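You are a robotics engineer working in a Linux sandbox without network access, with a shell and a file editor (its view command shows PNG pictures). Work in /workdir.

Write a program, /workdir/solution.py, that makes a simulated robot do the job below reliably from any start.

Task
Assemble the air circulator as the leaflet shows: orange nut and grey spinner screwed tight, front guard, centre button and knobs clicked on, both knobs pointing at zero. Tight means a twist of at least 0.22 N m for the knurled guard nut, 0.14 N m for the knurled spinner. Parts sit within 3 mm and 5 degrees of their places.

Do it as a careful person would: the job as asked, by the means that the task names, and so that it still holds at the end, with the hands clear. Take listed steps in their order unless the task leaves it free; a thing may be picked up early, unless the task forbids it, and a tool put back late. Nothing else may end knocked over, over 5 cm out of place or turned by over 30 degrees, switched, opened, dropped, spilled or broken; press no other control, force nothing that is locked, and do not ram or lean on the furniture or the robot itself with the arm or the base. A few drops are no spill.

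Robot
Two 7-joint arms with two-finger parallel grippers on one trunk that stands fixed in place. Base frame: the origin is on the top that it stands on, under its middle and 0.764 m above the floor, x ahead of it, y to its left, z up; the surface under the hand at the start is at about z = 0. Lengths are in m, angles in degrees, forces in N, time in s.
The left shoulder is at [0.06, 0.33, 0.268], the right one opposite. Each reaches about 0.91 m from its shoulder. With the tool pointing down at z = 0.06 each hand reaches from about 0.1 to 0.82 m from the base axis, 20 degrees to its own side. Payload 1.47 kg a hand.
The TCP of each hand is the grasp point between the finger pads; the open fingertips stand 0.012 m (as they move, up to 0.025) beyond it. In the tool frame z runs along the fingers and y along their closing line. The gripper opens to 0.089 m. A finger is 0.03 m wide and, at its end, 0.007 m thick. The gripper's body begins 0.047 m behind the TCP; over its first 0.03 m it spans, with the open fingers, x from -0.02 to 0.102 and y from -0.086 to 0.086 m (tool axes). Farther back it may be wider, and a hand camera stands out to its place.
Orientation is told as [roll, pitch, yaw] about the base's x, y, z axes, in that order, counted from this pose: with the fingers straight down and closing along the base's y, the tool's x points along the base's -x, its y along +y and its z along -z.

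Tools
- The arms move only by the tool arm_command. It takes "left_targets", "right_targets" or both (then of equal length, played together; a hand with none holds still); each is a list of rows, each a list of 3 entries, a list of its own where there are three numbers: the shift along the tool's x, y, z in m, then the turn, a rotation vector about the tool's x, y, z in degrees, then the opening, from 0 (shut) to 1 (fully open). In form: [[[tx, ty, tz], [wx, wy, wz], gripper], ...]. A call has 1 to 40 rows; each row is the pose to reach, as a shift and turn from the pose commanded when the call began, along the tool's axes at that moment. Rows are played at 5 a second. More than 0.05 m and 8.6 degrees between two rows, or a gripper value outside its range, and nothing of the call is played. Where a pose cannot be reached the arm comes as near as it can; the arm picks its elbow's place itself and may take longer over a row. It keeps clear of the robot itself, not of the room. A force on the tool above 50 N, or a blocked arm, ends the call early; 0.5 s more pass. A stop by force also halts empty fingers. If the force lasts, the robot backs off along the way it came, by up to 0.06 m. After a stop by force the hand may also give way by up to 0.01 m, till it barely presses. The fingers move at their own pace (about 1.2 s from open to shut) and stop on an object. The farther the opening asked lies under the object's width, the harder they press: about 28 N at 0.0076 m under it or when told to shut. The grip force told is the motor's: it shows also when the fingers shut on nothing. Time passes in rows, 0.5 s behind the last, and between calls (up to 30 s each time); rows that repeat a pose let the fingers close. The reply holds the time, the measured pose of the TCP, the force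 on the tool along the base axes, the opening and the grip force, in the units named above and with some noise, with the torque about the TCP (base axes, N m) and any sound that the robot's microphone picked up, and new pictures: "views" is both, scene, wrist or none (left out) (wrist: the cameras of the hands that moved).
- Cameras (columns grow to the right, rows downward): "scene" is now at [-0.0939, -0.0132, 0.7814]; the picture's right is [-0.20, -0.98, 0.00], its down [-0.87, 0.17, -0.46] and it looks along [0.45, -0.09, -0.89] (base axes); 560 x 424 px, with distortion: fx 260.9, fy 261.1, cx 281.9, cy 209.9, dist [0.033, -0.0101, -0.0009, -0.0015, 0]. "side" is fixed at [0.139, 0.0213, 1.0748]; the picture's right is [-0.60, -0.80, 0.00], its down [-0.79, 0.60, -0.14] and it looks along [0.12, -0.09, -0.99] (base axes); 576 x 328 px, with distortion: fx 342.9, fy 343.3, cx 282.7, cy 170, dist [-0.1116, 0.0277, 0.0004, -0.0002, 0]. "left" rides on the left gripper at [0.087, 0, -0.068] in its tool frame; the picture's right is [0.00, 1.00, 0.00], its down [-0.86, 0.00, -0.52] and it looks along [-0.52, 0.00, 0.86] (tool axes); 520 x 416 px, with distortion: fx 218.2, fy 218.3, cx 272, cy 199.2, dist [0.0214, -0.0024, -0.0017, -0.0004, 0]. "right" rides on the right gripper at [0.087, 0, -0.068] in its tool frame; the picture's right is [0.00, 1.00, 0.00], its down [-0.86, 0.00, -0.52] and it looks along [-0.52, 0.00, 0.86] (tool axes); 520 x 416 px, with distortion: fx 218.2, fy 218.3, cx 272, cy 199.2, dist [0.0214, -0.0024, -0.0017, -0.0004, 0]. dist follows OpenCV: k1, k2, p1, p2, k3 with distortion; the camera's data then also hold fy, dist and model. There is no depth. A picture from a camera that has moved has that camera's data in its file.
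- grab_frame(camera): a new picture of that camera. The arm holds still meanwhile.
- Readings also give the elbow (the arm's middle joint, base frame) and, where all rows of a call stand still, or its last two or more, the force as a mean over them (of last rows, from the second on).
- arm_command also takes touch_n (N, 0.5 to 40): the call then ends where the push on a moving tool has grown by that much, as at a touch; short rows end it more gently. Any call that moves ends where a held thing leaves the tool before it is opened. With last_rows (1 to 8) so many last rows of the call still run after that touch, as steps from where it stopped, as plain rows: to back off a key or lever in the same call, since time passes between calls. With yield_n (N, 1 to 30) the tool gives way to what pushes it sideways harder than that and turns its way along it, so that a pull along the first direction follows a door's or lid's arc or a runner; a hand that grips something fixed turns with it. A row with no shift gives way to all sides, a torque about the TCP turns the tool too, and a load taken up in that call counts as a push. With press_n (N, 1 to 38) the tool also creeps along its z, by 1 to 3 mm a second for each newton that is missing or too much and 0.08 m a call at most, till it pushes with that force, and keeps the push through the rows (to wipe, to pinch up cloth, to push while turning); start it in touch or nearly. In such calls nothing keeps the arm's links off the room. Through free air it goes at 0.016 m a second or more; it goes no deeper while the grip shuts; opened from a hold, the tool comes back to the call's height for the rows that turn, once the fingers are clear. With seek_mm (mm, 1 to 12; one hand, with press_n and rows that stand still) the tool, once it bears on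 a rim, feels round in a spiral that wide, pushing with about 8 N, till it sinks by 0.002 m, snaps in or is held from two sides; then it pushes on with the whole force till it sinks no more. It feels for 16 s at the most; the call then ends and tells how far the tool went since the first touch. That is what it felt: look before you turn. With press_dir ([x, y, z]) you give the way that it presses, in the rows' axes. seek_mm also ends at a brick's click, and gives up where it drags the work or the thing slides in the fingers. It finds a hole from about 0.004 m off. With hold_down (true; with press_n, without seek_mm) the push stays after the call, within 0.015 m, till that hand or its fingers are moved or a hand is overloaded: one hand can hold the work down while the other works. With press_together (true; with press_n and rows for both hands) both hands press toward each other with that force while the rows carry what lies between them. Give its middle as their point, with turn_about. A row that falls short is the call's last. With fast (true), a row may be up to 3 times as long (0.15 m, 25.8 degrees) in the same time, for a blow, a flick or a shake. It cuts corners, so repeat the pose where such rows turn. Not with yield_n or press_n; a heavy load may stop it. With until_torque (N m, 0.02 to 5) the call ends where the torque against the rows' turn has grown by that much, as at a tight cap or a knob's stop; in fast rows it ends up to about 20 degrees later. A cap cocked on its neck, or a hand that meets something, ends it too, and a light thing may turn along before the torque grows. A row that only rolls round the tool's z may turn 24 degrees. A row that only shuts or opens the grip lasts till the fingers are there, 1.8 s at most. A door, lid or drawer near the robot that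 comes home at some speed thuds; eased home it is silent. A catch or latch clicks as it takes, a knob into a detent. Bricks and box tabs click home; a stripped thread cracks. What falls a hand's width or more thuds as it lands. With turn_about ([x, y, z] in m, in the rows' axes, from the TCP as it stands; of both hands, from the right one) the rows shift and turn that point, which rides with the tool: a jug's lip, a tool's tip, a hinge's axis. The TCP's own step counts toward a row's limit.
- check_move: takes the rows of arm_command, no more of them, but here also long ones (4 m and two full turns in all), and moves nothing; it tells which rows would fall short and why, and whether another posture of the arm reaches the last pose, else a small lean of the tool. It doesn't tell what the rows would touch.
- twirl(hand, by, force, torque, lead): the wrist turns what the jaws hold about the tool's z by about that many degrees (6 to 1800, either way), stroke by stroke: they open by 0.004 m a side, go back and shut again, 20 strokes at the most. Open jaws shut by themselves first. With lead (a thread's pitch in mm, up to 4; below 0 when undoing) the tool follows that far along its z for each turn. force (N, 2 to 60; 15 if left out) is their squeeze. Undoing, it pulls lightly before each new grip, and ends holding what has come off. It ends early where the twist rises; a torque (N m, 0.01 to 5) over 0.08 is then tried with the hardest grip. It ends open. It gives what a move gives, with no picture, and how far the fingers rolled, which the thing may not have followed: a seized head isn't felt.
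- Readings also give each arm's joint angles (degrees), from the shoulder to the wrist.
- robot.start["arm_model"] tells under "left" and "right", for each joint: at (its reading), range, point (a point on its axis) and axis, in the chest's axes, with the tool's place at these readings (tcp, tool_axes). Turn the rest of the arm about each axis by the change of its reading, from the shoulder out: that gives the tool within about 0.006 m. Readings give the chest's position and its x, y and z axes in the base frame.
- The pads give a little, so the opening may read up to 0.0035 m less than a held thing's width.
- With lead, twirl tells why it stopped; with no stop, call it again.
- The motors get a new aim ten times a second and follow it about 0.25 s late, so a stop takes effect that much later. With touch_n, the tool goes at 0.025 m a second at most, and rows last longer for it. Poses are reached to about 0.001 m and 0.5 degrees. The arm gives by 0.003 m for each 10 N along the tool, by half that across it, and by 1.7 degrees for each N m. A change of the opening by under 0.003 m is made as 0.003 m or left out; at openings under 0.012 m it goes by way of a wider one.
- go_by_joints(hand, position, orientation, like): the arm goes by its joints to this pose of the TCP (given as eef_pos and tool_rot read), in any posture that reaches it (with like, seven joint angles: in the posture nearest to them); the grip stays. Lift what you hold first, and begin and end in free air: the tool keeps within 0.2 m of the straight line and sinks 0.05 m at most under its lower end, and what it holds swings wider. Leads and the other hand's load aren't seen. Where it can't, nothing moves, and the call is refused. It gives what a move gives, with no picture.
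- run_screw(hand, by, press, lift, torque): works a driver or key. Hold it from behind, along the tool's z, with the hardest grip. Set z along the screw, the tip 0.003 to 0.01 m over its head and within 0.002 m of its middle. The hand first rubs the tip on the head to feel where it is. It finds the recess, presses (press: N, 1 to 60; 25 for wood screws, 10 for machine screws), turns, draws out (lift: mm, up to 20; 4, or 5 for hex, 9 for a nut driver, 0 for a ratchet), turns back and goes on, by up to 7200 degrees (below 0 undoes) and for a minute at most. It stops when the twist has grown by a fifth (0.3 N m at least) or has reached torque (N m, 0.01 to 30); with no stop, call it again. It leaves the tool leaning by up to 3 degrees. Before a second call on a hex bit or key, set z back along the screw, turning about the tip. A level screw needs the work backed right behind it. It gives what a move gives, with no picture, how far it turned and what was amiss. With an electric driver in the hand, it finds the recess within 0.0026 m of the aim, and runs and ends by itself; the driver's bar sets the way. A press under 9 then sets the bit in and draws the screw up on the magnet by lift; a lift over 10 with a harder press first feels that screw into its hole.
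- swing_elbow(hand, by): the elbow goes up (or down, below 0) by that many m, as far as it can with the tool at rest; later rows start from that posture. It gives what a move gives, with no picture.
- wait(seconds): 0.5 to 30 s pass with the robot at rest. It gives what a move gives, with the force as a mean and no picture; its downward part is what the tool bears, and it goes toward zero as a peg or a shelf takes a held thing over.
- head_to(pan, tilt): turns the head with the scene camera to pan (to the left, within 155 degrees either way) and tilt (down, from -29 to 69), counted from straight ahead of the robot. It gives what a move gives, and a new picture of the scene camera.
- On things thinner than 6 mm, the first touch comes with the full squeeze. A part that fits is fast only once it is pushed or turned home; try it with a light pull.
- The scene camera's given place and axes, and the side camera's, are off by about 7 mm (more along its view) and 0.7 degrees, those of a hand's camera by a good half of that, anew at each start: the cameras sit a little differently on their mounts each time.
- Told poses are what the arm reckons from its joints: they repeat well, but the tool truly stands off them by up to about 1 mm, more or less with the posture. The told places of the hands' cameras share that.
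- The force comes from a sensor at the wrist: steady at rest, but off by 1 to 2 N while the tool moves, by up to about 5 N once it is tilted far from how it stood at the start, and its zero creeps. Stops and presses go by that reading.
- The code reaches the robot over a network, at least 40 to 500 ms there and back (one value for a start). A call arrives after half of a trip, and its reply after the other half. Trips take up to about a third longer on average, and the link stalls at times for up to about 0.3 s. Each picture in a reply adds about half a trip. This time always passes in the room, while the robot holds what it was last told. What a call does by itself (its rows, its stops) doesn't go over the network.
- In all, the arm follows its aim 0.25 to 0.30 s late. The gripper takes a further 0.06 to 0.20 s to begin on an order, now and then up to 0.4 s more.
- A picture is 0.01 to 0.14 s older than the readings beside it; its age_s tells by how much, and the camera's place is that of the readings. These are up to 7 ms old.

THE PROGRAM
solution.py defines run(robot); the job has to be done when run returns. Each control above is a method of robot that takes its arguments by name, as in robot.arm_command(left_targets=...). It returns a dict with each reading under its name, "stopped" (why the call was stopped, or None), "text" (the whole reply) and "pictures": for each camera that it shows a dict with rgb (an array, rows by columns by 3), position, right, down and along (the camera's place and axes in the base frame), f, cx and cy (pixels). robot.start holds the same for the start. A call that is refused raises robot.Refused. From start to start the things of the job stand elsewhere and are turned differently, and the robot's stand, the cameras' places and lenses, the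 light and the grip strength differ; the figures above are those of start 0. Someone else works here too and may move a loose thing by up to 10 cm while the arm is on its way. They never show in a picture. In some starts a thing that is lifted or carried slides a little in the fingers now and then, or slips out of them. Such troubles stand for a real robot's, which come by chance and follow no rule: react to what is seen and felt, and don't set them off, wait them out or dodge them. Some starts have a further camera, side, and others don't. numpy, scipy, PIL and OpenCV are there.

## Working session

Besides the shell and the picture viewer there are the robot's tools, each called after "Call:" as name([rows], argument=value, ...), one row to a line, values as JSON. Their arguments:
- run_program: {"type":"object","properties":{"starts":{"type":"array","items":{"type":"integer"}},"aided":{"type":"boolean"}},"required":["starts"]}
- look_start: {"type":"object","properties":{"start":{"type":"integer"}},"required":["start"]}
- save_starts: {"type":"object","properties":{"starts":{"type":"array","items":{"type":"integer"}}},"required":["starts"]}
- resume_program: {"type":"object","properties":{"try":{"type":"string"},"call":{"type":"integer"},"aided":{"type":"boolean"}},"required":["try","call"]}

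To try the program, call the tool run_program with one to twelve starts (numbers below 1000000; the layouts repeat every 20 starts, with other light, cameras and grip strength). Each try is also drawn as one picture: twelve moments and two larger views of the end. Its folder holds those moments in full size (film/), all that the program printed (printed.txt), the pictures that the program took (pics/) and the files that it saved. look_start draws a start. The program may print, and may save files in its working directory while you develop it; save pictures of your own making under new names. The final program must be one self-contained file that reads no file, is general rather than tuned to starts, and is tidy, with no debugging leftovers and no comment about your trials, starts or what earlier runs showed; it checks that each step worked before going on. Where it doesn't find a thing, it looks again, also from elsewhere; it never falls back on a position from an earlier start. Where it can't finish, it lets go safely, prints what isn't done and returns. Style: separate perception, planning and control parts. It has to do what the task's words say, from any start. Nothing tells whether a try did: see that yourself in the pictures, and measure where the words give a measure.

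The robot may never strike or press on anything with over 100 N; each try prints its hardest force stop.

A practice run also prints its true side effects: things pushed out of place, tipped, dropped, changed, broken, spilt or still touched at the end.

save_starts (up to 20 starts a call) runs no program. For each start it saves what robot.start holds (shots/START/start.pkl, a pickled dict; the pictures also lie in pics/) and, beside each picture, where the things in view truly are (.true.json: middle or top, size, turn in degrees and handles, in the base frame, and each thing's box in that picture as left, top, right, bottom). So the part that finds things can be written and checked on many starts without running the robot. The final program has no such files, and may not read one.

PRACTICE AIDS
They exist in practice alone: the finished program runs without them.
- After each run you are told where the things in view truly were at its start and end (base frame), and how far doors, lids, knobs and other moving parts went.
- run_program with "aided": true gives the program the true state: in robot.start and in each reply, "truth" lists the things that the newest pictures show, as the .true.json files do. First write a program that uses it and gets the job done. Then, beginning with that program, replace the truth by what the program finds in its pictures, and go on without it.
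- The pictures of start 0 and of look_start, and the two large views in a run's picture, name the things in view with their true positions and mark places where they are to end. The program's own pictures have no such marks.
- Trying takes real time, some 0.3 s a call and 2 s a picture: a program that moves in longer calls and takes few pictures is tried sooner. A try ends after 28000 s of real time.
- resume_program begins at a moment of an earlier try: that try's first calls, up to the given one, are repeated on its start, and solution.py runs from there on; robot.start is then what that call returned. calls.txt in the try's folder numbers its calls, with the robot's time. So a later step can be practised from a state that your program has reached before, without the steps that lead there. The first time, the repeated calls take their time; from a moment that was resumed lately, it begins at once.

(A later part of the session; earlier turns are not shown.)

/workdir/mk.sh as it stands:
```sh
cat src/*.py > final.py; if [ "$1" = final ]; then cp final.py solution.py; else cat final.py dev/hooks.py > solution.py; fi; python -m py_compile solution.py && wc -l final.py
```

```bash
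cd /workdir; cat src/44_planner.py
```

```text
@dataclass(frozen=True)
class Grip:
    """How a part sits in the hand as it is put down; foot runs from the TCP to the point under it, x along the heading."""
    part: Part
    lean: float
    foot: np.ndarray
    turn: float = 0.0     # the part's yaw, counted from the heading
    tilt: float = 0.0     # its tilt toward the heading
    swing: float = 0.0    # by how much more it and the hand are tilted as it is picked up

    @classmethod
    def nominal(cls, part, lean, side=0.0, along=None, tilt=0.0):
        """The grip with the part's axis crossing the fingertips at this distance from their middle."""
        along, slope = 0.005 * np.sign(lean) if along is None else along, np.sin(np.radians(lean))
        fingers = Pose(np.zeros(3), 0.0, lean).axes @ [along, 0.0, fingertip(part.width)]
        height = part.tips + 0.015 * abs(slope) - along * slope
        return cls(part, lean, fingers + [0.0, side * part.rim_grip, -height], tilt=tilt)

    @classmethod
    def turning(cls, part, tilt, first, last):
        """The grip that turns a part with this tilt toward upright as the hand goes from one lean to another.

        It is as deep as the fingertips clear the ground before and after.
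        """
        def depth(lean):
            return fingertip(part.width) * unit(lean)[0] + 0.015 * abs(unit(lean)[1]) + 0.002

        swing = first - last
        tilt = np.sign(swing) * tilt - swing
        before, after = part.half_height(tilt + swing) - depth(first), part.half_height(tilt) - depth(last)
        along = (after * unit(swing)[0] - before) / unit(swing)[1]
        return cls(part, last, np.array([along, 0.0, -depth(last)]), tilt=tilt, swing=swing)

    @property
    def settles(self):
        """The tilt with which the part comes to rest once it is let go."""
        return 90.0 * round(self.tilt / 90.0)

    def taken(self, pose, place):
        """The grip that comes about on an upright part with the hand in this pose; the jaws centre it between them."""
        along, _, height = about_z(-pose.heading) @ (place.position - pose.position)
        return replace(self, lean=pose.lean, foot=np.array([along, self.foot[1], height]),
                       turn=wrap(place.yaw - pose.heading))

    def pose(self, foot, heading):
        return Pose(foot - about_z(heading) @ self.foot, heading, self.lean)

    def pose_on(self, place, heading):
        """The pose that takes the part where and as it lies."""
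        part, swing = self.part, wrap(place.tilt_toward(heading) - self.tilt)
        if part.small:
            point, from_foot = part.height / 2 * UP, part.half_height(self.tilt) * UP
        else:
            point = from_foot = np.array([0.0, -self.foot[1], part.tips])
        held = place.position + place.tip.apply(about_z(heading) @ point)
        return Pose(held - tipping(swing, heading).apply(about_z(heading) @ (self.foot + from_foot)),
                    heading, self.lean + swing)

    def misfit(self, place, heading):
        """What speaks against taking the part at this heading: the jaws would have to twist it."""
        sideways = np.degrees(np.arcsin(np.clip(abs(place.axes[:, 2] @ unit(heading + 90.0)), 0.0, 1.0)))
        beyond = wrap(place.tilt_toward(heading) - self.tilt - self.swing)
        fits = sideways < (35.0 if self.part.small else 15.0) and abs(beyond) < (25.0 if self.swing else 60.0)
        return (sideways / 15.0) ** 2 if fits else np.inf

    def place(self, pose):
        return Place(pose.position + about_z(pose.heading) @ self.foot, pose.heading + self.turn)

    def points(self):
        """The part's hull, in the tool frame."""
        hull = tipping(self.tilt, 0.0).apply(self.part.hull() - self.part.height / 2 * UP)
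        return (hull + self.part.half_height(self.tilt) * UP + self.foot) @ Pose(np.zeros(3), 0.0, self.lean).axes


@dataclass(frozen=True)
class Plan:
    arm: Arm
    grip: Grip
    opening: float
    pick_heading: float
    put_heading: float
    cost: float


@cache
def empty_hand_points(opening):
    return np.vstack([block_points(faces, 0.0105 if faces[0][0] > 0.0 else 0.016)
                      for faces in finger_blocks(opening) + BODY_BLOCKS[1:]])


def hand_points(opening, grip=None):
    return empty_hand_points(opening) if grip is None else np.vstack([empty_hand_points(opening), grip.points()])


def clearance(poses, points, solids, shifts=np.zeros((1, 1, 3)), enough=0.025):
    """For each pose, and over these shifts of it, the least distance from tool points to solids."""
    cloud = np.array([pose.position + points @ pose.axes.T for pose in poses])[:, None] + shifts[:, :, None]
    cloud = cloud.reshape(len(poses), -1, 3)
    room = np.full(len(poses), enough)
    middle = cloud.mean((0, 1))
    spread = np.linalg.norm((cloud - middle)[..., :2], axis=2).max()
    heights = cloud[..., 2].min(0)
    for solid in solids:
        if solid.level_gap(middle) < spread + enough:
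            room = np.minimum(room, solid.distance(cloud[:, heights < solid.top + enough]).min(1, initial=enough))
    return room


class Planner:
    """Chooses the hand, the grip and the headings with which a part is taken and put."""

    HEADINGS = np.arange(0.0, 360.0, 10.0)
    LEANS = (0.0, 7.0, -7.0, 13.0, -13.0, 19.0, -19.0, 26.0, -26.0)
    STEEP_LEANS = (33.0, -35.0, -45.0, -57.0)    # as far as the camera and the body clear the ground

    def __init__(self, arms, scene):
        self.arms, self.scene = arms, scene

    def reachable(self, arm, poses, solids=()):
        """Whether the arm gets to each pose, with the hand and the forearm clear of the robot and of these solids."""
        joints, fine = arm.solve(poses)
        tcp, tool, links, _ = arm.forward(joints)
        camera, back, wrist, elbow = tcp + 0.1 * tool[..., 0], tcp - 0.25 * tool[..., 2], links[:, 5], links[:, 3]
        other = next(other for other in self.arms if other is not arm)
        for points, column, room in ((tcp, other.base, 0.25), (camera, other.base, 0.19), (back, other.base, 0.2),
                                     (camera, arm.base, 0.14), (back, HEAD_COLUMN, 0.15)):
            fine &= np.linalg.norm((points - column)[:, :2], axis=1) > room
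        for solid in solids:
            fine &= solid.distance(np.linspace(wrist, elbow, 6)).min(0) > 0.055
        return fine

    def costs(self, arm, poses, opening, solids, along_tool):
        """What speaks against each pose and the way to it; infinite where it cannot be used."""
        ways = np.array([-pose.axes[:, 2] if along_tool else UP for pose in poses])
        steep = any(pose.steep for pose in poses)
        above = [replace(pose.shifted(0.10 * way), lean=share * pose.lean)
                 for share in ((1.0, 0.5, 0.0) if steep else (1.0,)) for pose, way in zip(poses, ways)]
        usable = np.flatnonzero(self.reachable(arm, poses + above, solids if steep else ()).reshape(-1, len(poses)).all(0))
        costs = np.full(len(poses), np.inf)
        if len(usable):
            points = hand_points(opening)
            lowest = min(pose.position[2] + (points @ pose.axes[2]).min() for pose in poses)
            shifts = (ways[usable, None] * np.array([[0.0], [0.025], [0.06], [0.10], [0.10]])
                      + np.outer([0.0, 0.0, 0.0, 0.0, 0.06], UP))
            room = clearance([poses[k] for k in usable], points, [solid for solid in solids if solid.top > lowest], shifts)
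            roll = np.array([arm.roll(poses[k]) for k in usable])
            snags = np.array([sum(map(poses[k].resembles, self.scene.snags)) for k in usable])
            stretch = max(arm.radius(poses[0].position) - 0.5, 0.0)
            cost = 3.0 * ramp(room, 0.02, 0.0) ** 2 + 0.2 * (roll / 90.0) ** 2 + 8.0 * stretch + 2.0 * snags
            costs[usable] = np.where(room > 0.0025, cost, np.inf)
        return costs

    def pick_costs(self, arm, grip, place, opening, solids):
        """For each heading, what speaks against picking a part up with this grip."""
        poses = [grip.pose_on(place, heading) for heading in self.HEADINGS]
        costs = np.array([grip.misfit(place, pose.heading) if -66.0 < pose.lean < 38.0 else np.inf for pose in poses])
        fitting = np.flatnonzero(np.isfinite(costs))
        if len(fitting):
            costs[fitting] += self.costs(arm, [poses[k] for k in fitting], opening, solids, True)
        return costs

    def put_costs(self, arm, grip, foot, solids, turn=0.0):
        """For each heading, turned by this much, what speaks against putting a part down with this grip."""
        return self.costs(arm, [grip.pose(foot, heading + turn) for heading in self.HEADINGS],
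                          grip.part.width + 0.016, solids, False)

    @staticmethod
    def burden(lean):
        return 0.0 if lean == 0 else 0.6 + abs(lean) / 15.0

    def mounting(self, item, place=None):
        """The plan that takes an item from its place to the stand as it will be by its turn, or None."""
        place, part, best = place or item.place, item.part, None
        solids, seat = self.scene.solids(item, ahead=True), self.scene.target(item, part.seat)
        turn = wrap(self.scene.stand.yaw - place.yaw) if part is KNOB else 0.0
        for lean, arm, side in product(self.LEANS[:1] if part.lead else self.LEANS, self.arms, part.sides):
            if best is not None and best.cost <= self.burden(lean):
                break
            grip = Grip.nominal(part, lean, side)
            picks = self.pick_costs(arm, grip, place, part.opening, solids)
            if np.isfinite(picks).any():
                puts = self.put_costs(arm, grip, seat, solids, turn)
                pick, put = [(picks + puts).argmin()] * 2 if part is KNOB else (picks.argmin(), puts.argmin())
                cost = self.burden(lean) + picks[pick] + puts[put]
                if cost < (np.inf if best is None else best.cost):
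                    best = Plan(arm, grip, part.opening, self.HEADINGS[pick], self.HEADINGS[put] + turn, cost)
        return best

    def quarter_turns(self, part, tilt):
        """The grips that bring a part from its side to upright, or from upside down to its side.

        It tips the last bit by itself, except that a dome has to be turned all the way or it rolls back.
        """
        leans = (33.0, -57.0 if tilt == 180 and part is not KNOB else -35.0)
        return [Grip.turning(part, tilt, *leans), Grip.turning(part, tilt, *leans[::-1])]

    def grips(self, item):
        """The grips for an item as it lies, each with what speaks against it, the handiest first."""
        part = item.part
        tilt = 90.0 * round(item.place.tilt / 90.0) if part.small else 0.0
        grips = [(0.0, grip) for grip in self.quarter_turns(part, tilt)] if tilt else []
        leans = self.LEANS + self.STEEP_LEANS[:1 if part.rim_grip else None]
        for lean, side, way in product(leans, part.sides, (1.0, -1.0) if tilt == 90 else (1.0,)):
            for along in (0.005 * np.sign(lean), 0.010, -0.010):
                if along * lean >= 0.0 and (abs(lean) < 30.0 or abs(along) > 0.005):
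                    grips.append((self.burden(lean) + 50.0 * abs(along) + 15.0 * bool(tilt),
                                  Grip.nominal(part, lean, side, along, way * tilt)))
        return sorted(grips, key=lambda option: option[0])

    def picks(self, item, opening, solids):
        """The better ways to pick an item up as it lies, as plans that lack the heading to put it down with."""
        plans = []
        for (burden, grip), arm in product(self.grips(item), self.arms):
            if len(plans) > 3 and burden > plans[0].cost + 1.0 and not plans[0].grip.swing:
                break
            costs = burden + self.pick_costs(arm, grip, item.place, opening, solids)
            if np.isfinite(costs.min()):
                plans.append(Plan(arm, grip, opening, self.HEADINGS[costs.argmin()], None, costs.min()))
                plans.sort(key=lambda plan: plan.cost)
        return plans[:8]

    def strokes(self, part, tilt, spots, solids):
        """The arms and grips that can put a part with this tilt on one of these spots, a quarter nearer to upright."""
        return [(arm, grip) for arm, grip in product(self.arms, self.quarter_turns(part, tilt))
                if any(np.isfinite(self.put_costs(arm, grip, spot, solids)).any() for spot in spots)]

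    def turning_costs(self, strokes, tilt, spot, solids):
        """For each heading toward which a part is put down with this tilt, what speaks against its next quarter turn."""
        costs = np.full(len(self.HEADINGS), np.inf)
        for arm, grip in strokes:
            poses = [grip.pose_on(grip.part.laid(spot, grip.tilt + grip.swing, heading), heading) for heading in self.HEADINGS]
            picks = self.costs(arm, poses, grip.part.opening, solids, True)
            half_turn = len(picks) // 2 if grip.swing * tilt < 0 else 0
            costs = np.minimum(costs, picks.min() if abs(tilt) == 180 else np.roll(picks, half_turn))
        return costs

    def free_spots(self, item, near, count=5, apart=0.035):
        """Spots on the board with room for the part and the fingers, the handiest first."""
        part, scene = item.part, self.scene
        spots = scene.board.grown(-part.radius - 0.02).grid(0.01).reshape(-1, 3)
        room = np.min([solid.level_gap(spots) for solid in scene.solids(item, ahead=True)], 0) - part.radius
        from_bases = np.min([np.linalg.norm((spots - arm.base)[:, :2], axis=1) for arm in self.arms], 0)
        from_shaft = np.linalg.norm(spots - scene.stand.position, axis=1)
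        cost = (np.linalg.norm(spots - at_height(near, BOARD_TOP), axis=1) + 0.4 * ramp(room, 0.04, 0.0)
                + 1.0 * ramp(from_bases, 0.25, 0.19) + 0.5 * ramp(from_shaft, 0.18, 0.12))
        chosen = []
        for index in np.argsort(cost):
            if room[index] > 0.008 and all(level_distance(spots[index], spot) > apart for spot in chosen):
                chosen.append(spots[index])
                if len(chosen) == count:
                    break
        return chosen

    def spots_for(self, item):
        """Free spots near an item, and some all over the board."""
        return self.free_spots(item, item.place.position) + self.free_spots(item, item.place.position, 10, 0.08)[1:]

    def relocation(self, item):
        """For an item that lies awkwardly: how awkwardly it would lie at a better spot, a plan and that spot; or None."""
        part, solids, options = item.part, self.scene.solids(item), []
        bottom = item.place.to_base(part.hull())[:, 2].min()
        higher = [solid for solid in solids if solid.top > bottom + 0.005]
        picks = self.picks(item, part.opening, higher) or self.picks(item, part.width + 0.009, higher)
        spots = self.spots_for(item)
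        strokes = cache(lambda tilt: self.strokes(part, tilt, spots, solids))
        for spot in spots:
            plans, turning = [], cache(lambda tilt: self.turning_costs(strokes(abs(tilt)), tilt, spot, solids))
            for pick in picks:
                if plans and pick.cost > min(plan.cost for plan in plans):
                    break
                costs = pick.cost + self.put_costs(pick.arm, pick.grip, spot, solids)
                if pick.grip.settles:
                    costs += np.minimum(turning(pick.grip.settles), 8.0 if pick.grip.swing else np.inf)
                if np.isfinite(costs.min()):
                    plans.append(replace(pick, put_heading=self.HEADINGS[costs.argmin()], cost=costs.min()))
            if not plans:
                continue
            plan = min(plans, key=lambda plan: plan.cost)
            onward = plan if plan.grip.settles else self.mounting(
                item, Place(spot, item.place.yaw + plan.put_heading - plan.pick_heading))
            options.append((10.0 if onward is None else onward.cost, plan, spot))
            if options[-1][0] < 1.2 or len(options) > 5 and min(option[0] for option in options) < 15.0:
                break
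        return min(options, key=lambda option: option[0], default=None)

    def setting_down(self, arm, grip, item):
        """A free spot on the board for a held item and the hand's heading there, or None."""
        solids, options = self.scene.solids(item), []
        for spot in self.spots_for(item):
            costs = self.put_costs(arm, grip, spot, solids)
            options.append((costs.min(), spot, self.HEADINGS[costs.argmin()]))
            if costs.min() < 1.0:
                break
        cost, *option = min(options, key=lambda option: option[0], default=(np.inf,))
        return option if np.isfinite(cost) else None

    def push(self, arm, item, heading):
        """A pose, near this heading, in which the shut fingertips bear on the middle of an item's top."""
        top, solids = self.scene.target(item, item.part.rests + item.part.click_top), self.scene.solids(item)
        for lean in self.LEANS:
            lowest_edge = np.array([0.013 * np.sign(lean), 0.0, fingertip(0.0)])
            poses = [Pose(top, heading + turn, lean) for turn in self.HEADINGS]
            poses = [pose.shifted(-pose.axes @ lowest_edge) for pose in poses]
            costs = self.costs(arm, poses, 0.0, solids, False) + np.abs(wrap(self.HEADINGS)) / 60.0
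            if np.isfinite(costs.min()):
                return poses[costs.argmin()]
        return None

    def transit_height(self, poses, points, solids, lowest):
        """The lowest height of the TCP, from this one up, at which it passes through these poses clear of everything."""
        ground = BOARD_TOP + 0.015 - min((points @ pose.axes[2]).min() for pose in poses)
        for z in np.arange(max(lowest, ground), 0.42, 0.015):
            if clearance([pose.at(z) for pose in poses], points, solids).min() > 0.024:
                return z
        return 0.42

    def low_way(self, poses, points, solids):
        """Level stretches through these poses, each as its last pose: first upward, then downward, and all low."""
        lowest = min(poses[0].position[2], poses[-1].position[2])
        needed = [self.transit_height(pair, points, solids, lowest) for pair in zip(poses, poses[1:])]
        needed[0], needed[-1] = max(needed[0], poses[0].position[2]), max(needed[-1], poses[-1].position[2])
        heights = np.minimum(np.maximum.accumulate(needed), np.maximum.accumulate(needed[::-1])[::-1])
        stretches = []
        for pose, z in zip(poses[1:], heights):
            if not stretches or np.ptp([z] + [passed.position[2] for passed in stretches[-1]]) > 0.02:
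                stretches.append([])
            stretches[-1].append(pose.at(z))
        return [stretch[-1].at(max(pose.position[2] for pose in stretch)) for stretch in stretches]

    def way_out(self, pose, points, solids):
        """The first pose, going back along the tool, from which the way straight up is no tighter."""
        upward = np.outer(np.arange(0.0, 0.16, 0.02), UP)[None]
        for back in (0.0, 0.03, 0.06):
            out = pose.backed(back)
            if clearance([out], points, solids, upward)[0] > min(0.008, 0.9 * clearance([out], points, solids)[0]):
                return out
        return pose.backed(0.10)

    def viewpoint(self, arm, point, roll):
        """A pose over this point, or as near to it as the arm gets upright."""
        azimuth = arm.azimuth(point)
        shifts = sorted(np.arange(-0.3, 0.31, 0.02), key=abs)
        poses = [Pose(point + shift * unit(azimuth), azimuth + roll) for shift in shifts]
        fine = self.reachable(arm, poses) & [0.22 < arm.radius(pose.position) < 0.58 for pose in poses]
        return poses[fine.argmax()]
```

```bash
cd /workdir; cat src/50_hand.py src/52_workplace.py
```

```text
# ---------------------------------------------------------------------------------------------
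# Control
# ---------------------------------------------------------------------------------------------

class Trouble(Exception):
    """A step did not work out."""
    patience = 5    # how often the same trouble is borne


class Slip(Trouble):
    """A part left the fingers."""
    patience = 12


class Refusal(Trouble):
    """The robot would not make a move."""


class Knock(Trouble):
    """A hand ran into something."""


class Hand:
    """One arm with its gripper and its camera."""

    def __init__(self, robot, arm):
        self.robot, self.arm, self.side = robot, arm, arm.side
        self.reading = robot.start
        self.opening = FULL_OPENING     # as commanded
        self.grip = None                # how it holds what it holds
        self.dropped_at = None          # where that was when it slipped out
        self.mount = np.zeros(6)        # correction of the camera's place
        self.wood = None
        self.sounds = ""
        self.loaded = False

    def read(self, name):
        return np.array(self.reading[f"{self.side}_{name}"])

    @property
    def position(self):
        return self.read("eef_pos")

    @property
    def axes(self):
        return Rotation.from_euler("xyz", self.read("tool_rot"), degrees=True).as_matrix() @ FINGERS_DOWN

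    @property
    def pose(self):
        camera_side = self.axes[:, 0]
        return Pose(self.position, bearing(camera_side), float(np.degrees(np.arcsin(-camera_side[2]))))

    @property
    def gap(self):
        return float(self.read("finger_gap"))

    def call(self, tool, may_stop=False, **arguments):
        """Uses one of the robot's tools; tells whether it stopped early, where it may."""
        try:
            self.reading = getattr(self.robot, tool)(**arguments)
        except self.robot.Refused as refused:
            raise Refusal(f"the {self.side} arm refused a move: {refused}") from refused
        self.sounds += " ".join(line for line in self.reading["text"].splitlines() if line.startswith("heard"))
        stopped = self.reading["stopped"] or ""
        emptied = "left the tool" in stopped
        if self.grip is not None and (emptied or self.gap < 0.2 * self.grip.part.width):
            lost, self.dropped_at, self.grip = self.grip.part, self.grip.place(self.pose), None
            raise Slip(f"the {lost.name} slipped out of the fingers")
        if stopped and not emptied and not may_stop:
            raise Knock(f"the {self.side} hand was {stopped}")
        return bool(stopped)

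    def look(self):
        view = View(self.robot.grab_frame(camera=self.side)["pictures"][self.side], self.mount, self.wood)
        self.wood = view.wood
        for faces in finger_blocks(self.gap):
            view.hide(self.position + block_points(faces) @ self.axes.T)
        return view

    def rest(self, seconds=0.5):
        self.call("wait", seconds=seconds)

    def rows(self, goal, step):
        shift = self.axes.T @ (goal.position - self.position)
        turn = Rotation.from_matrix(self.axes.T @ goal.axes).as_rotvec(degrees=True)
        count = int(np.ceil(max(np.linalg.norm(shift) / step, np.linalg.norm(turn) / 8.0, 1.0)))
        return [(share * shift, share * turn) for share in np.arange(1, count + 1) / count]

    def play(self, rows, **options):
        targets = [[list(map(float, shift)), list(map(float, turn)), self.opening / FULL_OPENING]
                   for shift, turn in rows]
        return self.call("arm_command", **{f"{self.side}_targets": targets}, **options)

    def stay(self, count=1, **options):
        return self.play([(np.zeros(3), np.zeros(3))] * count, **options)

    def open(self, opening):
        self.grip, before, self.opening = None, self.opening, min(opening, FULL_OPENING)
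        if self.opening != before:
            self.stay()

    def shut(self):
        self.opening = 0.0
        self.stay()

    def miss(self, goal):
        """How far the tool is from a pose; a degree counts as a millimetre."""
        turn = Rotation.from_matrix(self.axes.T @ goal.axes).magnitude()
        return max(np.linalg.norm(goal.position - self.position), 0.001 * np.degrees(turn))

    def move(self, goal, within=0.003, step=0.025):
        """Goes straight to a pose, and corrects till it is there."""
        for _ in range(3):
            if self.miss(goal) <= within:
                return
            self.play(self.rows(goal, step)[:40])
        if self.miss(goal) > max(within, 0.004):
            raise Trouble(f"the {self.side} hand cannot get to where it is needed")

    def swing(self, goal):
        """Goes round the arm's base to a pose, by its joints, so that the elbow stays up."""
        for pose in self.arm.path(self.pose, goal, 0.15, 80.0):
            joints, reached = self.arm.solve([pose])
            orientation = Rotation.from_matrix(pose.axes @ FINGERS_DOWN).as_euler("xyz", degrees=True)
            if reached[0]:
                with suppress(Refusal):
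                    self.call("go_by_joints", hand=self.side, position=pose.position.tolist(),
                              orientation=orientation.tolist(), like=joints[0].tolist())
                    continue
            for between in self.arm.path(self.pose, pose, 0.15, 40.0):
                self.play(self.rows(between, 0.04))

    def feel(self, goal, way=-UP, step=0.002, force=3.0):
        """Lines up with a pose, then goes slowly this way toward it; tells whether it touched something."""
        shift, turn = self.rows(goal, 1.0)[-1]
        way = self.axes.T @ way
        left = np.linspace(shift @ way, 0.0, int(np.clip(shift @ way / step, 1, 40)) + 1)[1:]
        return self.play([(shift - distance * way, turn) for distance in left], touch_n=force, may_stop=True)

    def bear_on(self, goal):
        """Goes down onto something at this pose and at once a little farther, since a light thing wanders under a bare touch."""
        self.play(self.rows(goal.shifted(-0.003 * UP), 0.004), may_stop=True)

    def press(self, force):
        """Pushes straight down, giving way sideways."""
        self.stay(8, press_n=force, yield_n=1.0, press_dir=(-self.axes[2]).tolist(), may_stop=True)
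        self.loaded = force > 1.0

    def settle(self, force):
        """Pushes till the tool sinks no more."""
        for _ in range(5):
            before = self.position[2]
            self.press(force)
            if before - self.position[2] < 0.0004:
                return

    def ease(self):
        """Takes off the load of a push, so that the tool does not spring when it comes free."""
        if self.loaded:
            self.press(1.0)

    def press_till_click(self, forces, beyond=0):
        """Pushes harder and harder, then beyond that by some millimetres; tells whether it clicked."""
        for force in forces:
            if "snap" not in self.sounds:
                self.press(force)
        for _ in range(beyond):
            if "snap" not in self.sounds and not self.reading["stopped"]:
                self.play([(-0.001 * self.axes[2], np.zeros(3))] * 2, may_stop=True)
        self.ease()
        return "snap" in self.sounds

    def twirl(self, turns, lead, torque):
        """Screws on by up to so many turns; tells how many it made and whether the twist rose."""
        stopped = self.call("twirl", hand=self.side, by=360.0 * max(turns, -5.0), force=25.0, lead=lead,
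                            torque=torque, may_stop=True)
        self.opening = self.gap
        return self.reading["fingers rolled"] / 360.0, stopped

    def twist(self):
        """The torque about the upright that the tool bears: the mean of the last reading and a new one."""
        last = self.read("moment")[2]
        self.rest()
        return float(last + self.read("moment")[2]) / 2


class Workplace:
    """Moves the hands clear of things, and keeps the scene up to date by looking."""

    def __init__(self, robot):
        self.robot = robot
        self.hands = [Hand(robot, Arm(robot.start, side)) for side in ("left", "right")]
        self.working = self.hands[0]
        self.scene = Scene()
        self.planner = Planner([hand.arm for hand in self.hands], self.scene)

    def outfit(self, hand):
        """Points on a hand and on what it holds, and the obstacles for them."""
        return hand_points(max(hand.opening, hand.gap), hand.grip), self.scene.solids(self.scene.held if hand.grip else None)

    def travel(self, hand, goal):
        """Goes to a pose; a steep lean is given up before the hand travels, and taken up after."""
        for pose in (hand.pose, goal):
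            if pose.steep:
                sweep = [pose] + hand.arm.path(pose, replace(pose, lean=0.0))
                self.cross(hand, sweep[-1].at(self.planner.transit_height(sweep, *self.outfit(hand), pose.position[2])))
        self.cross(hand, goal)

    def cross(self, hand, goal):
        """Goes up, across and down to a pose; a part is carried no higher than it has to be."""
        poses = [hand.pose] + hand.arm.path(hand.pose, goal)
        if hand.grip is not None:
            legs = [(end.position[2], end) for end in self.planner.low_way(poses, *self.outfit(hand))]
        else:
            lowest = min(hand.position[2], goal.position[2])
            height = 0.32 if self.scene.stand is None else self.planner.transit_height(poses, *self.outfit(hand), lowest)
            legs = [(max(height, hand.position[2]), goal.at(max(height, goal.position[2])))]
        for height, end in legs:
            hand.move(hand.pose.at(height), within=0.005, step=0.04)
            hand.swing(end)
        hand.move(goal)

    def park(self, hand):
        if hand.miss(hand.arm.parking()) > 0.02:
            self.travel(hand, hand.arm.parking())

    def use(self, arm):
        """The hand of this arm, with the other one out of its way."""
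        chosen, other = self.hands if self.hands[0].arm is arm else self.hands[::-1]
        self.park(other)
        self.working = chosen
        return chosen

    def look_from(self, hand, point, roll):
        """A view from over a point; empty fingers open wide for it."""
        self.use(hand.arm)
        pose, (points, solids) = self.planner.viewpoint(hand.arm, point, roll), self.outfit(hand)
        points = np.vstack([points, hand_points(FULL_OPENING)])
        self.travel(hand, pose.at(self.planner.transit_height([pose], points, solids, point[2])))
        if hand.grip is None:
            hand.open(FULL_OPENING)
        return hand.look()

    def overview(self):
        """Finds the board and the stand roughly, with the head."""
        for hand in self.hands:
            self.park(hand)
        for pan, tilt in ((0.0, 62.0), (-25.0, 58.0), (25.0, 58.0), (0.0, 48.0)):
            view = View(self.robot.head_to(pan=pan, tilt=tilt)["pictures"]["scene"])
            board = find_board([view])
            found = search([view], STAND, board, least=0.3) if board else []
            if found:
                self.scene.board = replace(board, half=np.maximum(board.half, BOARD_HALF))
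                self.scene.stand = replace(found[0], yaw=stand_bearing([view], found[0].position))
                return
        raise Trouble("the motor stand is nowhere to be seen")

    def calibrate(self, hand):
        """Finds how the hand's camera sits, from views of the stand from all sides."""
        views = []
        for roll, aside, z in ((-80, 0.08, 0.27), (-130, 0.0, 0.2), (-40, 0.0, 0.2),
                               (40, 0.0, 0.2), (130, 0.0, 0.2), (80, -0.08, 0.27)):
            middle = self.scene.stand.to_base(np.array([-0.03, 0.0, z]))
            views.append(self.look_from(hand, middle + aside * unit(hand.arm.azimuth(middle) + 90.0), roll))
            if len(views) == 1:
                for found in recognise(views[0], STAND, around(self.scene.stand.position, 0.12), height=0.004):
                    self.scene.stand = replace(found, position=at_height(found.position, BOARD_TOP))
        stand = fit(views, STAND.outlines, self.scene.stand, yaw=3.0, mount=hand.mount)
        if stand.quality < 0.55:
            hand.mount[:] = 0.0
            return False
        self.scene.stand = stand
        return True

    def board_view(self, hand, ahead, aside, roll):
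        point = self.scene.board.place.to_base(np.array([ahead, aside * np.sign(hand.arm.base[1]), 0.32]))
        return self.look_from(hand, point, wrap(self.scene.board.place.yaw + roll - hand.arm.azimuth(point)))

    def prepare(self):
        """Gets to know the cameras and the place of everything."""
        self.overview()
        views = []
        for hand in self.hands:
            if not any(self.calibrate(hand) for _ in range(3)):
                raise Trouble("the motor stand does not show clearly")
            views.append(self.board_view(hand, 0.05, 0.19, 0.0))
        board = find_board(views)
        if board is not None and np.allclose(board.half, BOARD_HALF, atol=0.03):
            self.scene.board = board
        self.identify(views)
        self.survey()

    def sighting(self, views, item, area):
        """The best place in this area at which the views show a part like this item and no other item."""
        scene, part = self.scene, item.part
        others = [scene.target(other, 0.0) if other.mounted else other.place.position for other in scene.items
                  if other.part is part and other is not item and other.place is not None]
        found = [place for view in views for place in recognise(view, part, area, 2)
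                 if all(level_distance(place.position, other) > part.radius for other in others)]
        best = max(found, key=lambda place: place.quality, default=None)
        return best and replace(best, yaw=scene.board.place.yaw)

    def identify(self, views):
        """Gives the loose items whose places are not known those that show on the board in these views."""
        for item in self.scene.loose():
            item.place = item.place or self.sighting(views, item, self.scene.board)

    def tour(self):
        """Views of the board from more and more sides."""
        for spot in ((0.05, 0.19, 0.0), (0.0, 0.27, 60.0), (0.0, 0.10, -60.0), (-0.04, 0.25, -70.0), (0.08, 0.08, 50.0)):
            for hand in sorted(self.hands, key=lambda hand: hand.miss(hand.arm.parking()), reverse=True):
                yield self.board_view(hand, *spot)

    def survey(self):
        """Looks on till every loose item is found."""
        views = self.tour()
        while unseen := [item for item in self.scene.loose() if item.place is None]:
            view = next(views, None)
            if view is None:
                raise Trouble(f"the {unseen[0].part.name} is nowhere to be seen")
            self.identify([view])

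    def look_round(self, point):
        """Views of a point from three sides, with the hand that gets there best."""
        hand = min(self.hands, key=lambda hand: abs(hand.arm.radius(point) - 0.35) - 0.1 * (hand is self.working))
        rolls = (-115.0, 0.0, 115.0) if hand.arm.roll(hand.pose) < 0.0 else (115.0, 0.0, -115.0)
        return [self.look_from(hand, point, roll) for roll in rolls]

    def attitude(self, views, item, point):
        """An item's place near a point: at rest on the ground, unless it shows much better otherwise; or None."""
        scene, part = self.scene, item.part
        resting, free = examine(views, part, point, scene.ground(point)), examine(views, part, point)
        options = [(place.quality + bonus, place) for place, bonus in ((resting, 0.15), (free, 0.0))
                   if np.linalg.norm(part.middle(place) - point) < 0.012 + 0.6 * part.radius and scene.admits(item, place)]
        return max(options, key=lambda option: option[0])[1] if options else None

    def guesses(self, views, item, ruled_out):
        """Places anywhere on the table, in any attitude, at which the views may show this item; the likeliest first."""
        part, scene = item.part, self.scene
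        table = Area(Place(at_height(scene.board.place.position, 0.004), scene.board.place.yaw), scene.board.half + 0.2)
        places = [self.attitude(views, item, point) for point in blobs(views, part, table, 8)
                  if all(np.linalg.norm(point - middle) > 0.015 for middle in ruled_out)]
        return sorted((place for place in places if place is not None and place.quality > 0.4),
                      key=lambda place: level_distance(place.position, item.place.position) - 2.0 * scene.credit(item, place))

    def sightings(self, item):
        """Places at which close views show a lost item, with those views: near its last place, at the stand, anywhere."""
        part, last, views, ruled_out = item.part, item.place.position, [], []
        for more in (lambda: self.look_round(at_height(last, np.clip(last[2] + 0.15, 0.19, 0.3))),
                     lambda: self.look_round(at_height(self.scene.stand.position, 0.3)), self.tour):
            views += more()
            for guess in self.guesses(views, item, ruled_out)[:2]:
                ruled_out.append(part.middle(guess))
                before, item.place = item.place, guess
                close = self.look_round(item.middle + (0.12 + part.radius) * UP)
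                item.place, place = before, self.attitude(close, item, ruled_out[-1])
                if place is not None and place.quality > 0.5:
                    yield place, close

    def find(self, item):
        """Looks for a lost item till it shows beyond doubt; failing that, takes the best that was seen."""
        part, last, found = item.part, item.place, []
        for place, views in self.sightings(item):
            found.append((self.scene.credit(item, place), place, views))
            if found[-1][0] > 0.54:
                break
        if found:
            _, place, views = max(found, key=lambda sighting: sighting[0])
            if part.small and level_distance(place.position, self.scene.stand.position) < 0.12:
                self.follow_stand(views, 0.03)
            shift = np.linalg.norm(part.middle(place) - part.middle(last))
            reversed_on_side = shift < 0.015 and abs(last.tilt - 90.0) < 20.0 and place.axes[:, 2] @ last.axes[:, 2] < -0.8
            item.place = part.turned_over(place) if reversed_on_side or part is NUT and place.tilt > 90.0 else place
            item.lost, item.astray = False, not self.lies_ready(views, item) or item.astray and shift < 0.008

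    def lies_ready(self, views, item):
        """Whether an item stands upright on its socket or in plain view on the board; if so, it is placed exactly."""
        part, place, scene = item.part, item.place, self.scene
        if scene.on_socket(item):
            item.place = Place(at_height(place.position, scene.target(item, part.rests)[2]))
            return True
        if (place.tilt > 20.0 or abs(place.position[2] - BOARD_TOP) > 0.005
                or scene.board.inset(place.position) < 0.6 * part.radius):
            return False
        upright = Place(at_height(item.middle, BOARD_TOP))
        upright = fit(views, part.outlines, pull_in(views[-1], part.outlines, upright, 0.004))
        if upright.quality > 0.5:
            item.place = upright
        return upright.quality > 0.5

    def locate(self, hand, item):
        """Measures where a loose item is, from where the hand stands."""
        view, part = hand.look(), item.part
        place = fit([view], part.outlines, pull_in(view, part.outlines, item.place, 0.006))
        if place.quality < 0.5:
            place = self.sighting([view], item, around(item.place.position, 0.13))
            if place is None or self.scene.ground(place.position) != self.scene.ground(item.place.position):
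                item.astray = True
                raise Trouble(f"the {part.name} is not where it was")
        yaw = pointer_bearing(view, place.position) if part is KNOB else item.place.yaw
        if yaw is None:
            item.astray = True
            raise Trouble("the knob's pointer does not show")
        return replace(place, yaw=yaw)

    def stand_in(self, view, radius):
        """The stand as this view shows it, no farther than radius from where it was."""
        scene, outlines = self.scene, self.scene.stand_outlines()
        guess = pull_in(view, outlines, scene.stand, radius)
        if radius > 0.05 and not scene.guarded:
            guess = next(iter(recognise(view, STAND, around(scene.stand.position, radius))), guess)
        stand = fit([view], outlines, guess, yaw=1e-3 if scene.guarded else 3.0)
        return replace(stand, position=at_height(stand.position, BOARD_TOP))

    def follow_stand(self, views, radius):
        """Takes the stand's place from the view that shows it best; tells whether one does."""
        stand = max((self.stand_in(view, radius) for view in views), key=lambda place: place.quality)
        if stand.quality > 0.42:
            self.scene.stand = stand
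        return stand.quality > 0.42

    def inspect_stand(self, hand):
        """Measures where the stand is, and so that all on it sits right: from where the hand is, or from above."""
        above = at_height(self.scene.stand.position, 0.28)
        for view in chain([hand.look()], (self.look_from(hand, above, roll) for roll in (0.0, 90.0, -90.0))):
            if hand.grip is not None:
                view.hide(hand.position + hand.grip.points() @ hand.axes.T)
            if self.follow_stand([view], 0.004) or self.follow_stand([view], 0.12):
                return
        raise Trouble("the motor stand does not show as it should")

    def shows_seated(self, view, item):
        """Whether the item's colours or its outlines show on its seat."""
        seat = Place(self.scene.target(item, item.part.seat))
        outlines = [outline for outline in item.part.outlines if not outline.hole]
        return bool(search([view], item.part, around(seat.position, 0.004), least=0.75)
                    or fit([view], outlines, pull_in(view, outlines, seat, 0.003)).quality > 0.4)
```

```bash
cd /workdir; cat src/60_job.py
```

```text
# ---------------------------------------------------------------------------------------------
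# The job
# ---------------------------------------------------------------------------------------------

class Moved(Trouble):
    """A part is not where the plan had it, but its new place is known."""
    patience = 20


class Stuck(Trouble):
    """A part cannot be got back."""
    patience = 1


class Assembly:
    """Takes the parts from the board and fastens them on the stand, in the leaflet's order."""

    # Where a part is tried on its place, as distances and angles from the hand's heading.
    TRIALS = [(0.0, 0)] + [(0.002, angle) for angle in (0, 180, 60, 240, 120, 300)] + [
        (0.004, angle) for angle in (0, 180, 36, 216, 144, 324, 72, 252, 108, 288)]

    def __init__(self, robot):
        self.place = Workplace(robot)
        self.scene, self.planner = self.place.scene, self.place.planner
        self.faults = []

    def run(self):
        """Works through the items; after a mishap it finds out how things stand and goes on from there."""
        self.place.prepare()
        troubles, shaken = Counter(), False
        while loose := self.scene.loose():
            try:
                if shaken:
                    self.free(self.place.working)
                    shaken = False
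                self.advance(loose)
            except Trouble as trouble:
                print(f"Mishap: {trouble}.")
                troubles.update([str(trouble), type(trouble)])
                if troubles[str(trouble)] > trouble.patience or troubles[Knock] > 2:
                    return
                if not isinstance(trouble, Moved):
                    shaken = True
                    self.doubt()
                if not isinstance(trouble, (Moved, Slip)):
                    self.scene.snags.append(self.place.working.pose)

    def doubt(self):
        """Notes that the item in work may no longer be where it was, unless the hand still holds it."""
        hand, item = self.place.working, self.scene.held
        if item is not None and not item.mounted and hand.grip is None:
            item.place, item.lost = hand.dropped_at or item.place, True
            hand.dropped_at = None

    def advance(self, loose):
        """Takes the next step: gets back an item that went astray, or else mounts the one that is due."""
        for item in loose:
            if item.lost or item.astray:
                self.retrieve(item)
                return
        if loose[0].part is REAR_GUARD:
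            for later in loose[1:]:
                self.make_handy(later)
        self.mount(loose[0])

    def retrieve(self, item):
        """Finds an item, and brings it to the board or turns it a quarter toward upright if it needs that.

        Where that cannot be done, the item next to it is moved aside.
        """
        self.scene.held = item
        if item.lost:
            self.place.find(item)
        if not item.lost and not item.astray:
            return
        item.moves += 1
        option = None if item.lost or item.moves > 14 else self.planner.relocation(item)
        if option is not None:
            self.relocate(item, *option[1:])
            item.lost, item.astray = True, False
            return
        blocker = self.scene.blocker(item)
        if blocker is None or item.moves > 14:
            raise Stuck(f"the {item.part.name} " + ("is nowhere to be seen" if item.lost else "is out of reach"))
        print(f"Moving the {blocker.part.name} to get at the {item.part.name}.")
        blocker.place, blocker.mounted, blocker.lost, blocker.astray = self.scene.where(blocker), False, True, True
        self.retrieve(blocker)
        item.lost = True

    def withdraw(self):
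        """Sets down what is held, and takes the hands away."""
        hand = self.place.working
        with suppress(Trouble):
            self.free(hand)
        with suppress(Trouble):
            if hand.grip is not None:
                self.lower(hand, self.scene.held)
        for hand in self.place.hands:
            with suppress(Trouble):
                self.place.park(hand)

    def free(self, hand):
        """Leaves the hand empty and in free air, whatever it was doing."""
        hand.ease()
        if hand.grip is not None:
            item = self.scene.held
            option = self.planner.setting_down(hand.arm, hand.grip, item)
            if option is None:
                self.lower(hand, item)
            else:
                self.put_down(hand, item, *option)
            item.lost = item.astray or option is None
            return
        if not hand.opening:
            hand.open(hand.gap + 0.010)
        if abs(hand.pose.lean) > 5.0 and hand.position[2] < 0.2:
            hand.move(self.planner.way_out(hand.pose, *self.place.outfit(hand)))

    def make_handy(self, item):
        """Moves an item that lies awkwardly to a better spot; returns the plan to mount it."""
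        for _ in range(3):
            plan = self.planner.mounting(item)
            if plan is not None and (plan.cost < 2.5 or self.scene.on_socket(item)):
                break
            option = self.planner.relocation(item)
            if option is None or plan is not None and option[0] > plan.cost - 0.7:
                break
            self.relocate(item, *option[1:])
        return plan

    def relocate(self, item, plan, spot):
        hand = self.grasp(item, plan)
        if self.lift(hand, item):
            self.put_down(hand, item, spot, plan.put_heading)

    def grasp(self, item, plan):
        """Brings a hand to an item, follows it by eye where it lies in plain view, and closes on it; returns that hand."""
        hand, part, planned = self.place.use(plan.arm), item.part, item.place
        self.scene.held = item
        hand.open(min(plan.opening, hand.opening))
        self.place.travel(hand, plan.grip.pose_on(planned, plan.pick_heading).backed(0.10))
        hand.open(plan.opening)
        for looks in range(0 if item.astray or self.scene.on_socket(item) and part is not KNOB else 6):
            before, item.place = item.place, self.place.locate(hand, item)
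            if (level_distance(item.place.position, planned.position) > 0.008
                    or abs(wrap(item.place.yaw - planned.yaw)) > 12.0):
                raise Moved(f"the {part.name} has moved")
            if looks and level_distance(item.place.position, before.position) < 0.0015:
                break
            hand.move(plan.grip.pose_on(item.place, plan.pick_heading).backed(0.035))
        self.close_on(hand, item, plan.grip, plan.pick_heading)
        return hand

    def close_on(self, hand, item, grip, heading):
        part, pose = item.part, grip.pose_on(item.place, heading)
        hand.move(pose.backed(0.035))
        if hand.feel(pose, pose.axes[:, 2], step=0.004):
            if hand.miss(pose) > (0.007 if item.astray else 0.002):
                raise Trouble(f"the fingers came down on something at the {part.name}")
            hand.move(hand.pose.backed(0.001), within=0.0007)
        hand.shut()
        if not max(0.001, part.width - 0.004) < hand.gap < part.width + (0.007 if item.astray else 0.004):
            raise Trouble(f"the fingers did not close on the {part.name}")
        hand.grip = grip if item.astray else grip.taken(hand.pose, item.place)

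    def lift(self, hand, item):
        """Takes the grasped item up; lets it go instead where a light pull shows that it is fast on the stand."""
        part, start = item.part, hand.pose
        if (item.astray or self.scene.on_socket(item)) and hand.feel(start.shifted(0.006 * UP), UP):
            hand.move(start, within=0.001)
            self.let_go(hand, part)
            if item.astray:
                raise Trouble(f"the {part.name} is caught")
            return False
        foot = item.place.position
        on_shaft = foot[2] > 0.06 and level_distance(foot, self.scene.stand.position) < part.radius + 0.01
        free = self.scene.target(item, part.meets)[2] if on_shaft or self.scene.on_socket(item) else 0.0
        hand.move(start.shifted((max(free - foot[2], 0.0) + 0.012) * UP))
        hand.move(self.planner.way_out(hand.pose, *self.place.outfit(hand)))
        return True

    def let_go(self, hand, part):
        hand.ease()
        hand.open(part.width + 0.016)
        hand.move(hand.pose.shifted(0.04 * UP), step=0.015)

    def put_down(self, hand, item, spot, heading):
        pose = hand.grip.pose(spot, heading)
        self.place.travel(hand, pose.shifted(0.015 * UP))
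        hand.feel(pose.shifted(-0.005 * UP))
        place = hand.grip.place(hand.pose)
        item.place = item.part.laid(at_height(place.position, spot[2]), hand.grip.settles, heading, place.yaw)
        self.let_go(hand, item.part)

    def lower(self, hand, item):
        """Sets what is held down on whatever lies under it."""
        for _ in range(3):
            if hand.feel(hand.pose.at(max(hand.position[2] - 0.15, 0.01)), step=0.004):
                break
        item.place = hand.grip.place(hand.pose)
        self.let_go(hand, item.part)

    def mount(self, item):
        part, plan = item.part, self.make_handy(item)
        self.scene.held = item
        if plan is None:
            raise Trouble(f"no hand can bring the {part.name} to the stand")
        hand = self.place.use(plan.arm)
        self.place.travel(hand, plan.grip.pose(self.scene.target(item, max(part.meets + 0.04, 0.16)), plan.put_heading))
        self.place.inspect_stand(hand)
        self.grasp(item, plan)
        if self.lift(hand, item):
            heading = self.scene.stand.yaw - hand.grip.turn if part is KNOB else plan.put_heading
            self.place.travel(hand, hand.grip.pose(self.scene.target(item, part.meets + 0.014), heading))
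            if part not in (KNOB, REAR_GUARD, FRONT_GUARD):
                self.place.inspect_stand(hand)
            self.put_on(hand, item, heading)
            if part.click_top:
                self.click(hand, item, plan.grip)
            elif part.lies_loose:
                self.let_go(hand, part)
        if part.lead:
            self.screw(hand, item)
        if part is KNOB and abs(self.pointer_error(hand, item)) > 5.0:
            self.faults.append("a knob is fast but does not point at zero")
        hand.move(hand.pose.at(max(hand.position[2], 0.2)))
        if part.lies_loose and not self.place.shows_seated(hand.look(), item):
            raise Trouble(f"the {part.name} is not on its place")
        item.mounted = True
        with suppress(Trouble):
            self.place.inspect_stand(hand)

    def put_on(self, hand, item, heading):
        """Lowers the held part till it rests on its place, feeling round for the way in.

        It may have slid in the fingers, so a first touch beside the way in tells the height to get below.
        """
        part = item.part
        deepest = hand.grip.pose(self.scene.target(item, part.rests - 0.009), heading)

        def touch(distance, angle):
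            goal = deepest.shifted(distance * unit(heading + angle))
            hand.move(goal.at(hand.position[2] - 0.005))
            if not hand.feel(goal):
                raise Trouble(f"the {part.name} met nothing where its place should be")
            return hand.position[2]

        hand.sounds, item.turns = "", 0.0
        rim = touch(0.0055, 90.0)
        for trial in self.TRIALS:
            hand.move(hand.pose.at(max(hand.position[2], rim) + 0.010))
            rim = max(rim, touch(*trial))
            hand.settle(3.0 if part.rim_grip else 7.0)
            if hand.position[2] < min(rim - 0.004, deepest.position[2] + 0.02):
                return
            hand.ease()
        raise Trouble(f"the {part.name} does not go onto its place")

    def click(self, hand, item, grip):
        """Pushes a part home: first in the grip, then from above with the shut fingers."""
        part = item.part
        clicked = hand.press_till_click(np.arange(10.0, part.grip_push + 1.0, 7.0))
        self.let_go(hand, part)
        if clicked:
            return
        if part is KNOB:
            self.aim(hand, item, grip)
        push = self.planner.push(hand.arm, item, hand.pose.heading)
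        if push is None:
            raise Trouble(f"the fingers cannot get at the {part.name} to push it")
        hand.shut()
        self.place.travel(hand, push.shifted(0.010 * UP))
        hand.bear_on(push)
        clicked = hand.press_till_click((17.0, 24.0, 31.0, 38.0), beyond=3)
        hand.move(hand.pose.shifted(0.03 * UP))
        if not clicked:
            raise Trouble(f"the {part.name} did not click")

    def pointer_error(self, hand, item):
        """Looks at the knob under the hand; tells how far it would have to turn to point at zero."""
        hand.move(hand.pose.at(0.17))
        item.place = self.place.locate(hand, item)
        self.place.inspect_stand(hand)
        return wrap(self.scene.stand.yaw - item.place.yaw)

    def aim(self, hand, item, grip):
        """Turns a knob that sits loose on its pin to zero; once it has clicked, it turns no more."""
        item.place, pose = Place(self.scene.target(item, KNOB.rests)), hand.pose
        for _ in range(6):
            error = self.pointer_error(hand, item)
            if not self.scene.on_socket(item) or abs(error) > 25.0:
                break
            if abs(error) < 2.2:
                return
            self.place.travel(hand, pose)
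            self.close_on(hand, item, grip, pose.heading)
            hand.move(hand.grip.pose(hand.grip.place(hand.pose).position, hand.pose.heading + error), within=0.0007)
            self.let_go(hand, KNOB)
        raise Trouble("the knob does not sit on its pin pointing at zero")

    def screw(self, hand, item):
        """Runs a nut down its thread and tightens it; one that binds on the way is undone."""
        part, tight = item.part, False
        needed = 1000.0 * (part.rests - part.seat) / part.lead
        level = Grip.nominal(part, 0.0, 0.0).pose(self.scene.target(item, part.seat + 0.0025), 0.0).position[2]
        hand.ease()
        hand.open(part.width + 0.012)
        for _ in range(int(needed) + 7):
            hand.move(Pose(at_height(hand.position, level), hand.pose.heading), within=0.001)
            turns, stiff = hand.twirl(1.0, part.lead, 0.07)
            item.turns += turns
            tight = stiff and self.tighten(hand, item)
            if tight:
                break
        if item.turns < needed - 2.5:
            hand.twirl(-item.turns - 2.0, -part.lead, part.twist)
            hand.open(part.width + 0.016)
            item.turns = 0.0
            raise Trouble(f"the {part.name} binds on its thread")
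        hand.move(hand.pose.shifted(0.04 * UP), step=0.015)
        if not tight:
            raise Trouble(f"the {part.name} does not get tight")

    def tighten(self, hand, item):
        """Turns a nut on in small steps, with a push that keeps the stand still; tells whether it got tight.

        It is tight at the full twist, or where it bears most of that again and again.
        """
        part, shares, tight = item.part, [], False
        hand.move(Pose(hand.position, hand.arm.azimuth(hand.position) + 30.0))
        zero = hand.twist()
        hand.shut()
        hand.press(6.0)
        while not tight and len(shares) < 40:
            hand.play([(np.zeros(3), np.array([0.0, 0.0, 2.0]))] * 2)
            item.turns += 2.0 / 360.0
            shares.append((hand.twist() - zero) / part.twist)
            tight = shares[-1] > 1.0 or sum(share > 0.8 for share in shares) > 6
        hand.ease()
        hand.open(part.width + 0.016)
        return tight


def run(robot):
    assembly = Assembly(robot)
    try:
        assembly.run()
    except Trouble as trouble:
        print(f"Stopped: {trouble}.")
    assembly.withdraw()
    undone = assembly.faults + [f"the {item.part.name} is not mounted" for item in assembly.scene.loose()]
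    print(f"Not done: {'; '.join(undone)}." if undone else "The air circulator is assembled.")
```

```bash
cd /workdir; sh mk.sh final; cp -r src src_052; cat lg.sh fl.sh
```

```text
2128 final.py
# usage: lg.sh START [pattern] ; latest log of that start
D=$(ls -d runs/*_start$1 | sort | tail -1); echo $D
if [ -n "$2" ]; then grep -nE "$2" $D/log.txt | cut -c1-${3:-200}; else cut -c1-200 $D/log.txt; fi
# usage: fl.sh RUN START... : recovery events
R=$1; shift; for s in "$@"; do echo "== $s"; grep -nE "FOUND|>>>|RELOC" runs/${R}_start$s/log.txt | sed -E 's/ +/ /g; s/np.float64//; s/FOUND lost False//; s/array//; s/Mishap: the //; s/ open 0\.[0-9]+//; s/ toward -?[0-9]+//; s/\.0 / /g' | awk '/on purpose|slipped/{p=1} p' | grep -vE "has moved" | tail -n +${S:-1} | cut -c1-125 | head -${N:-16}; done
```

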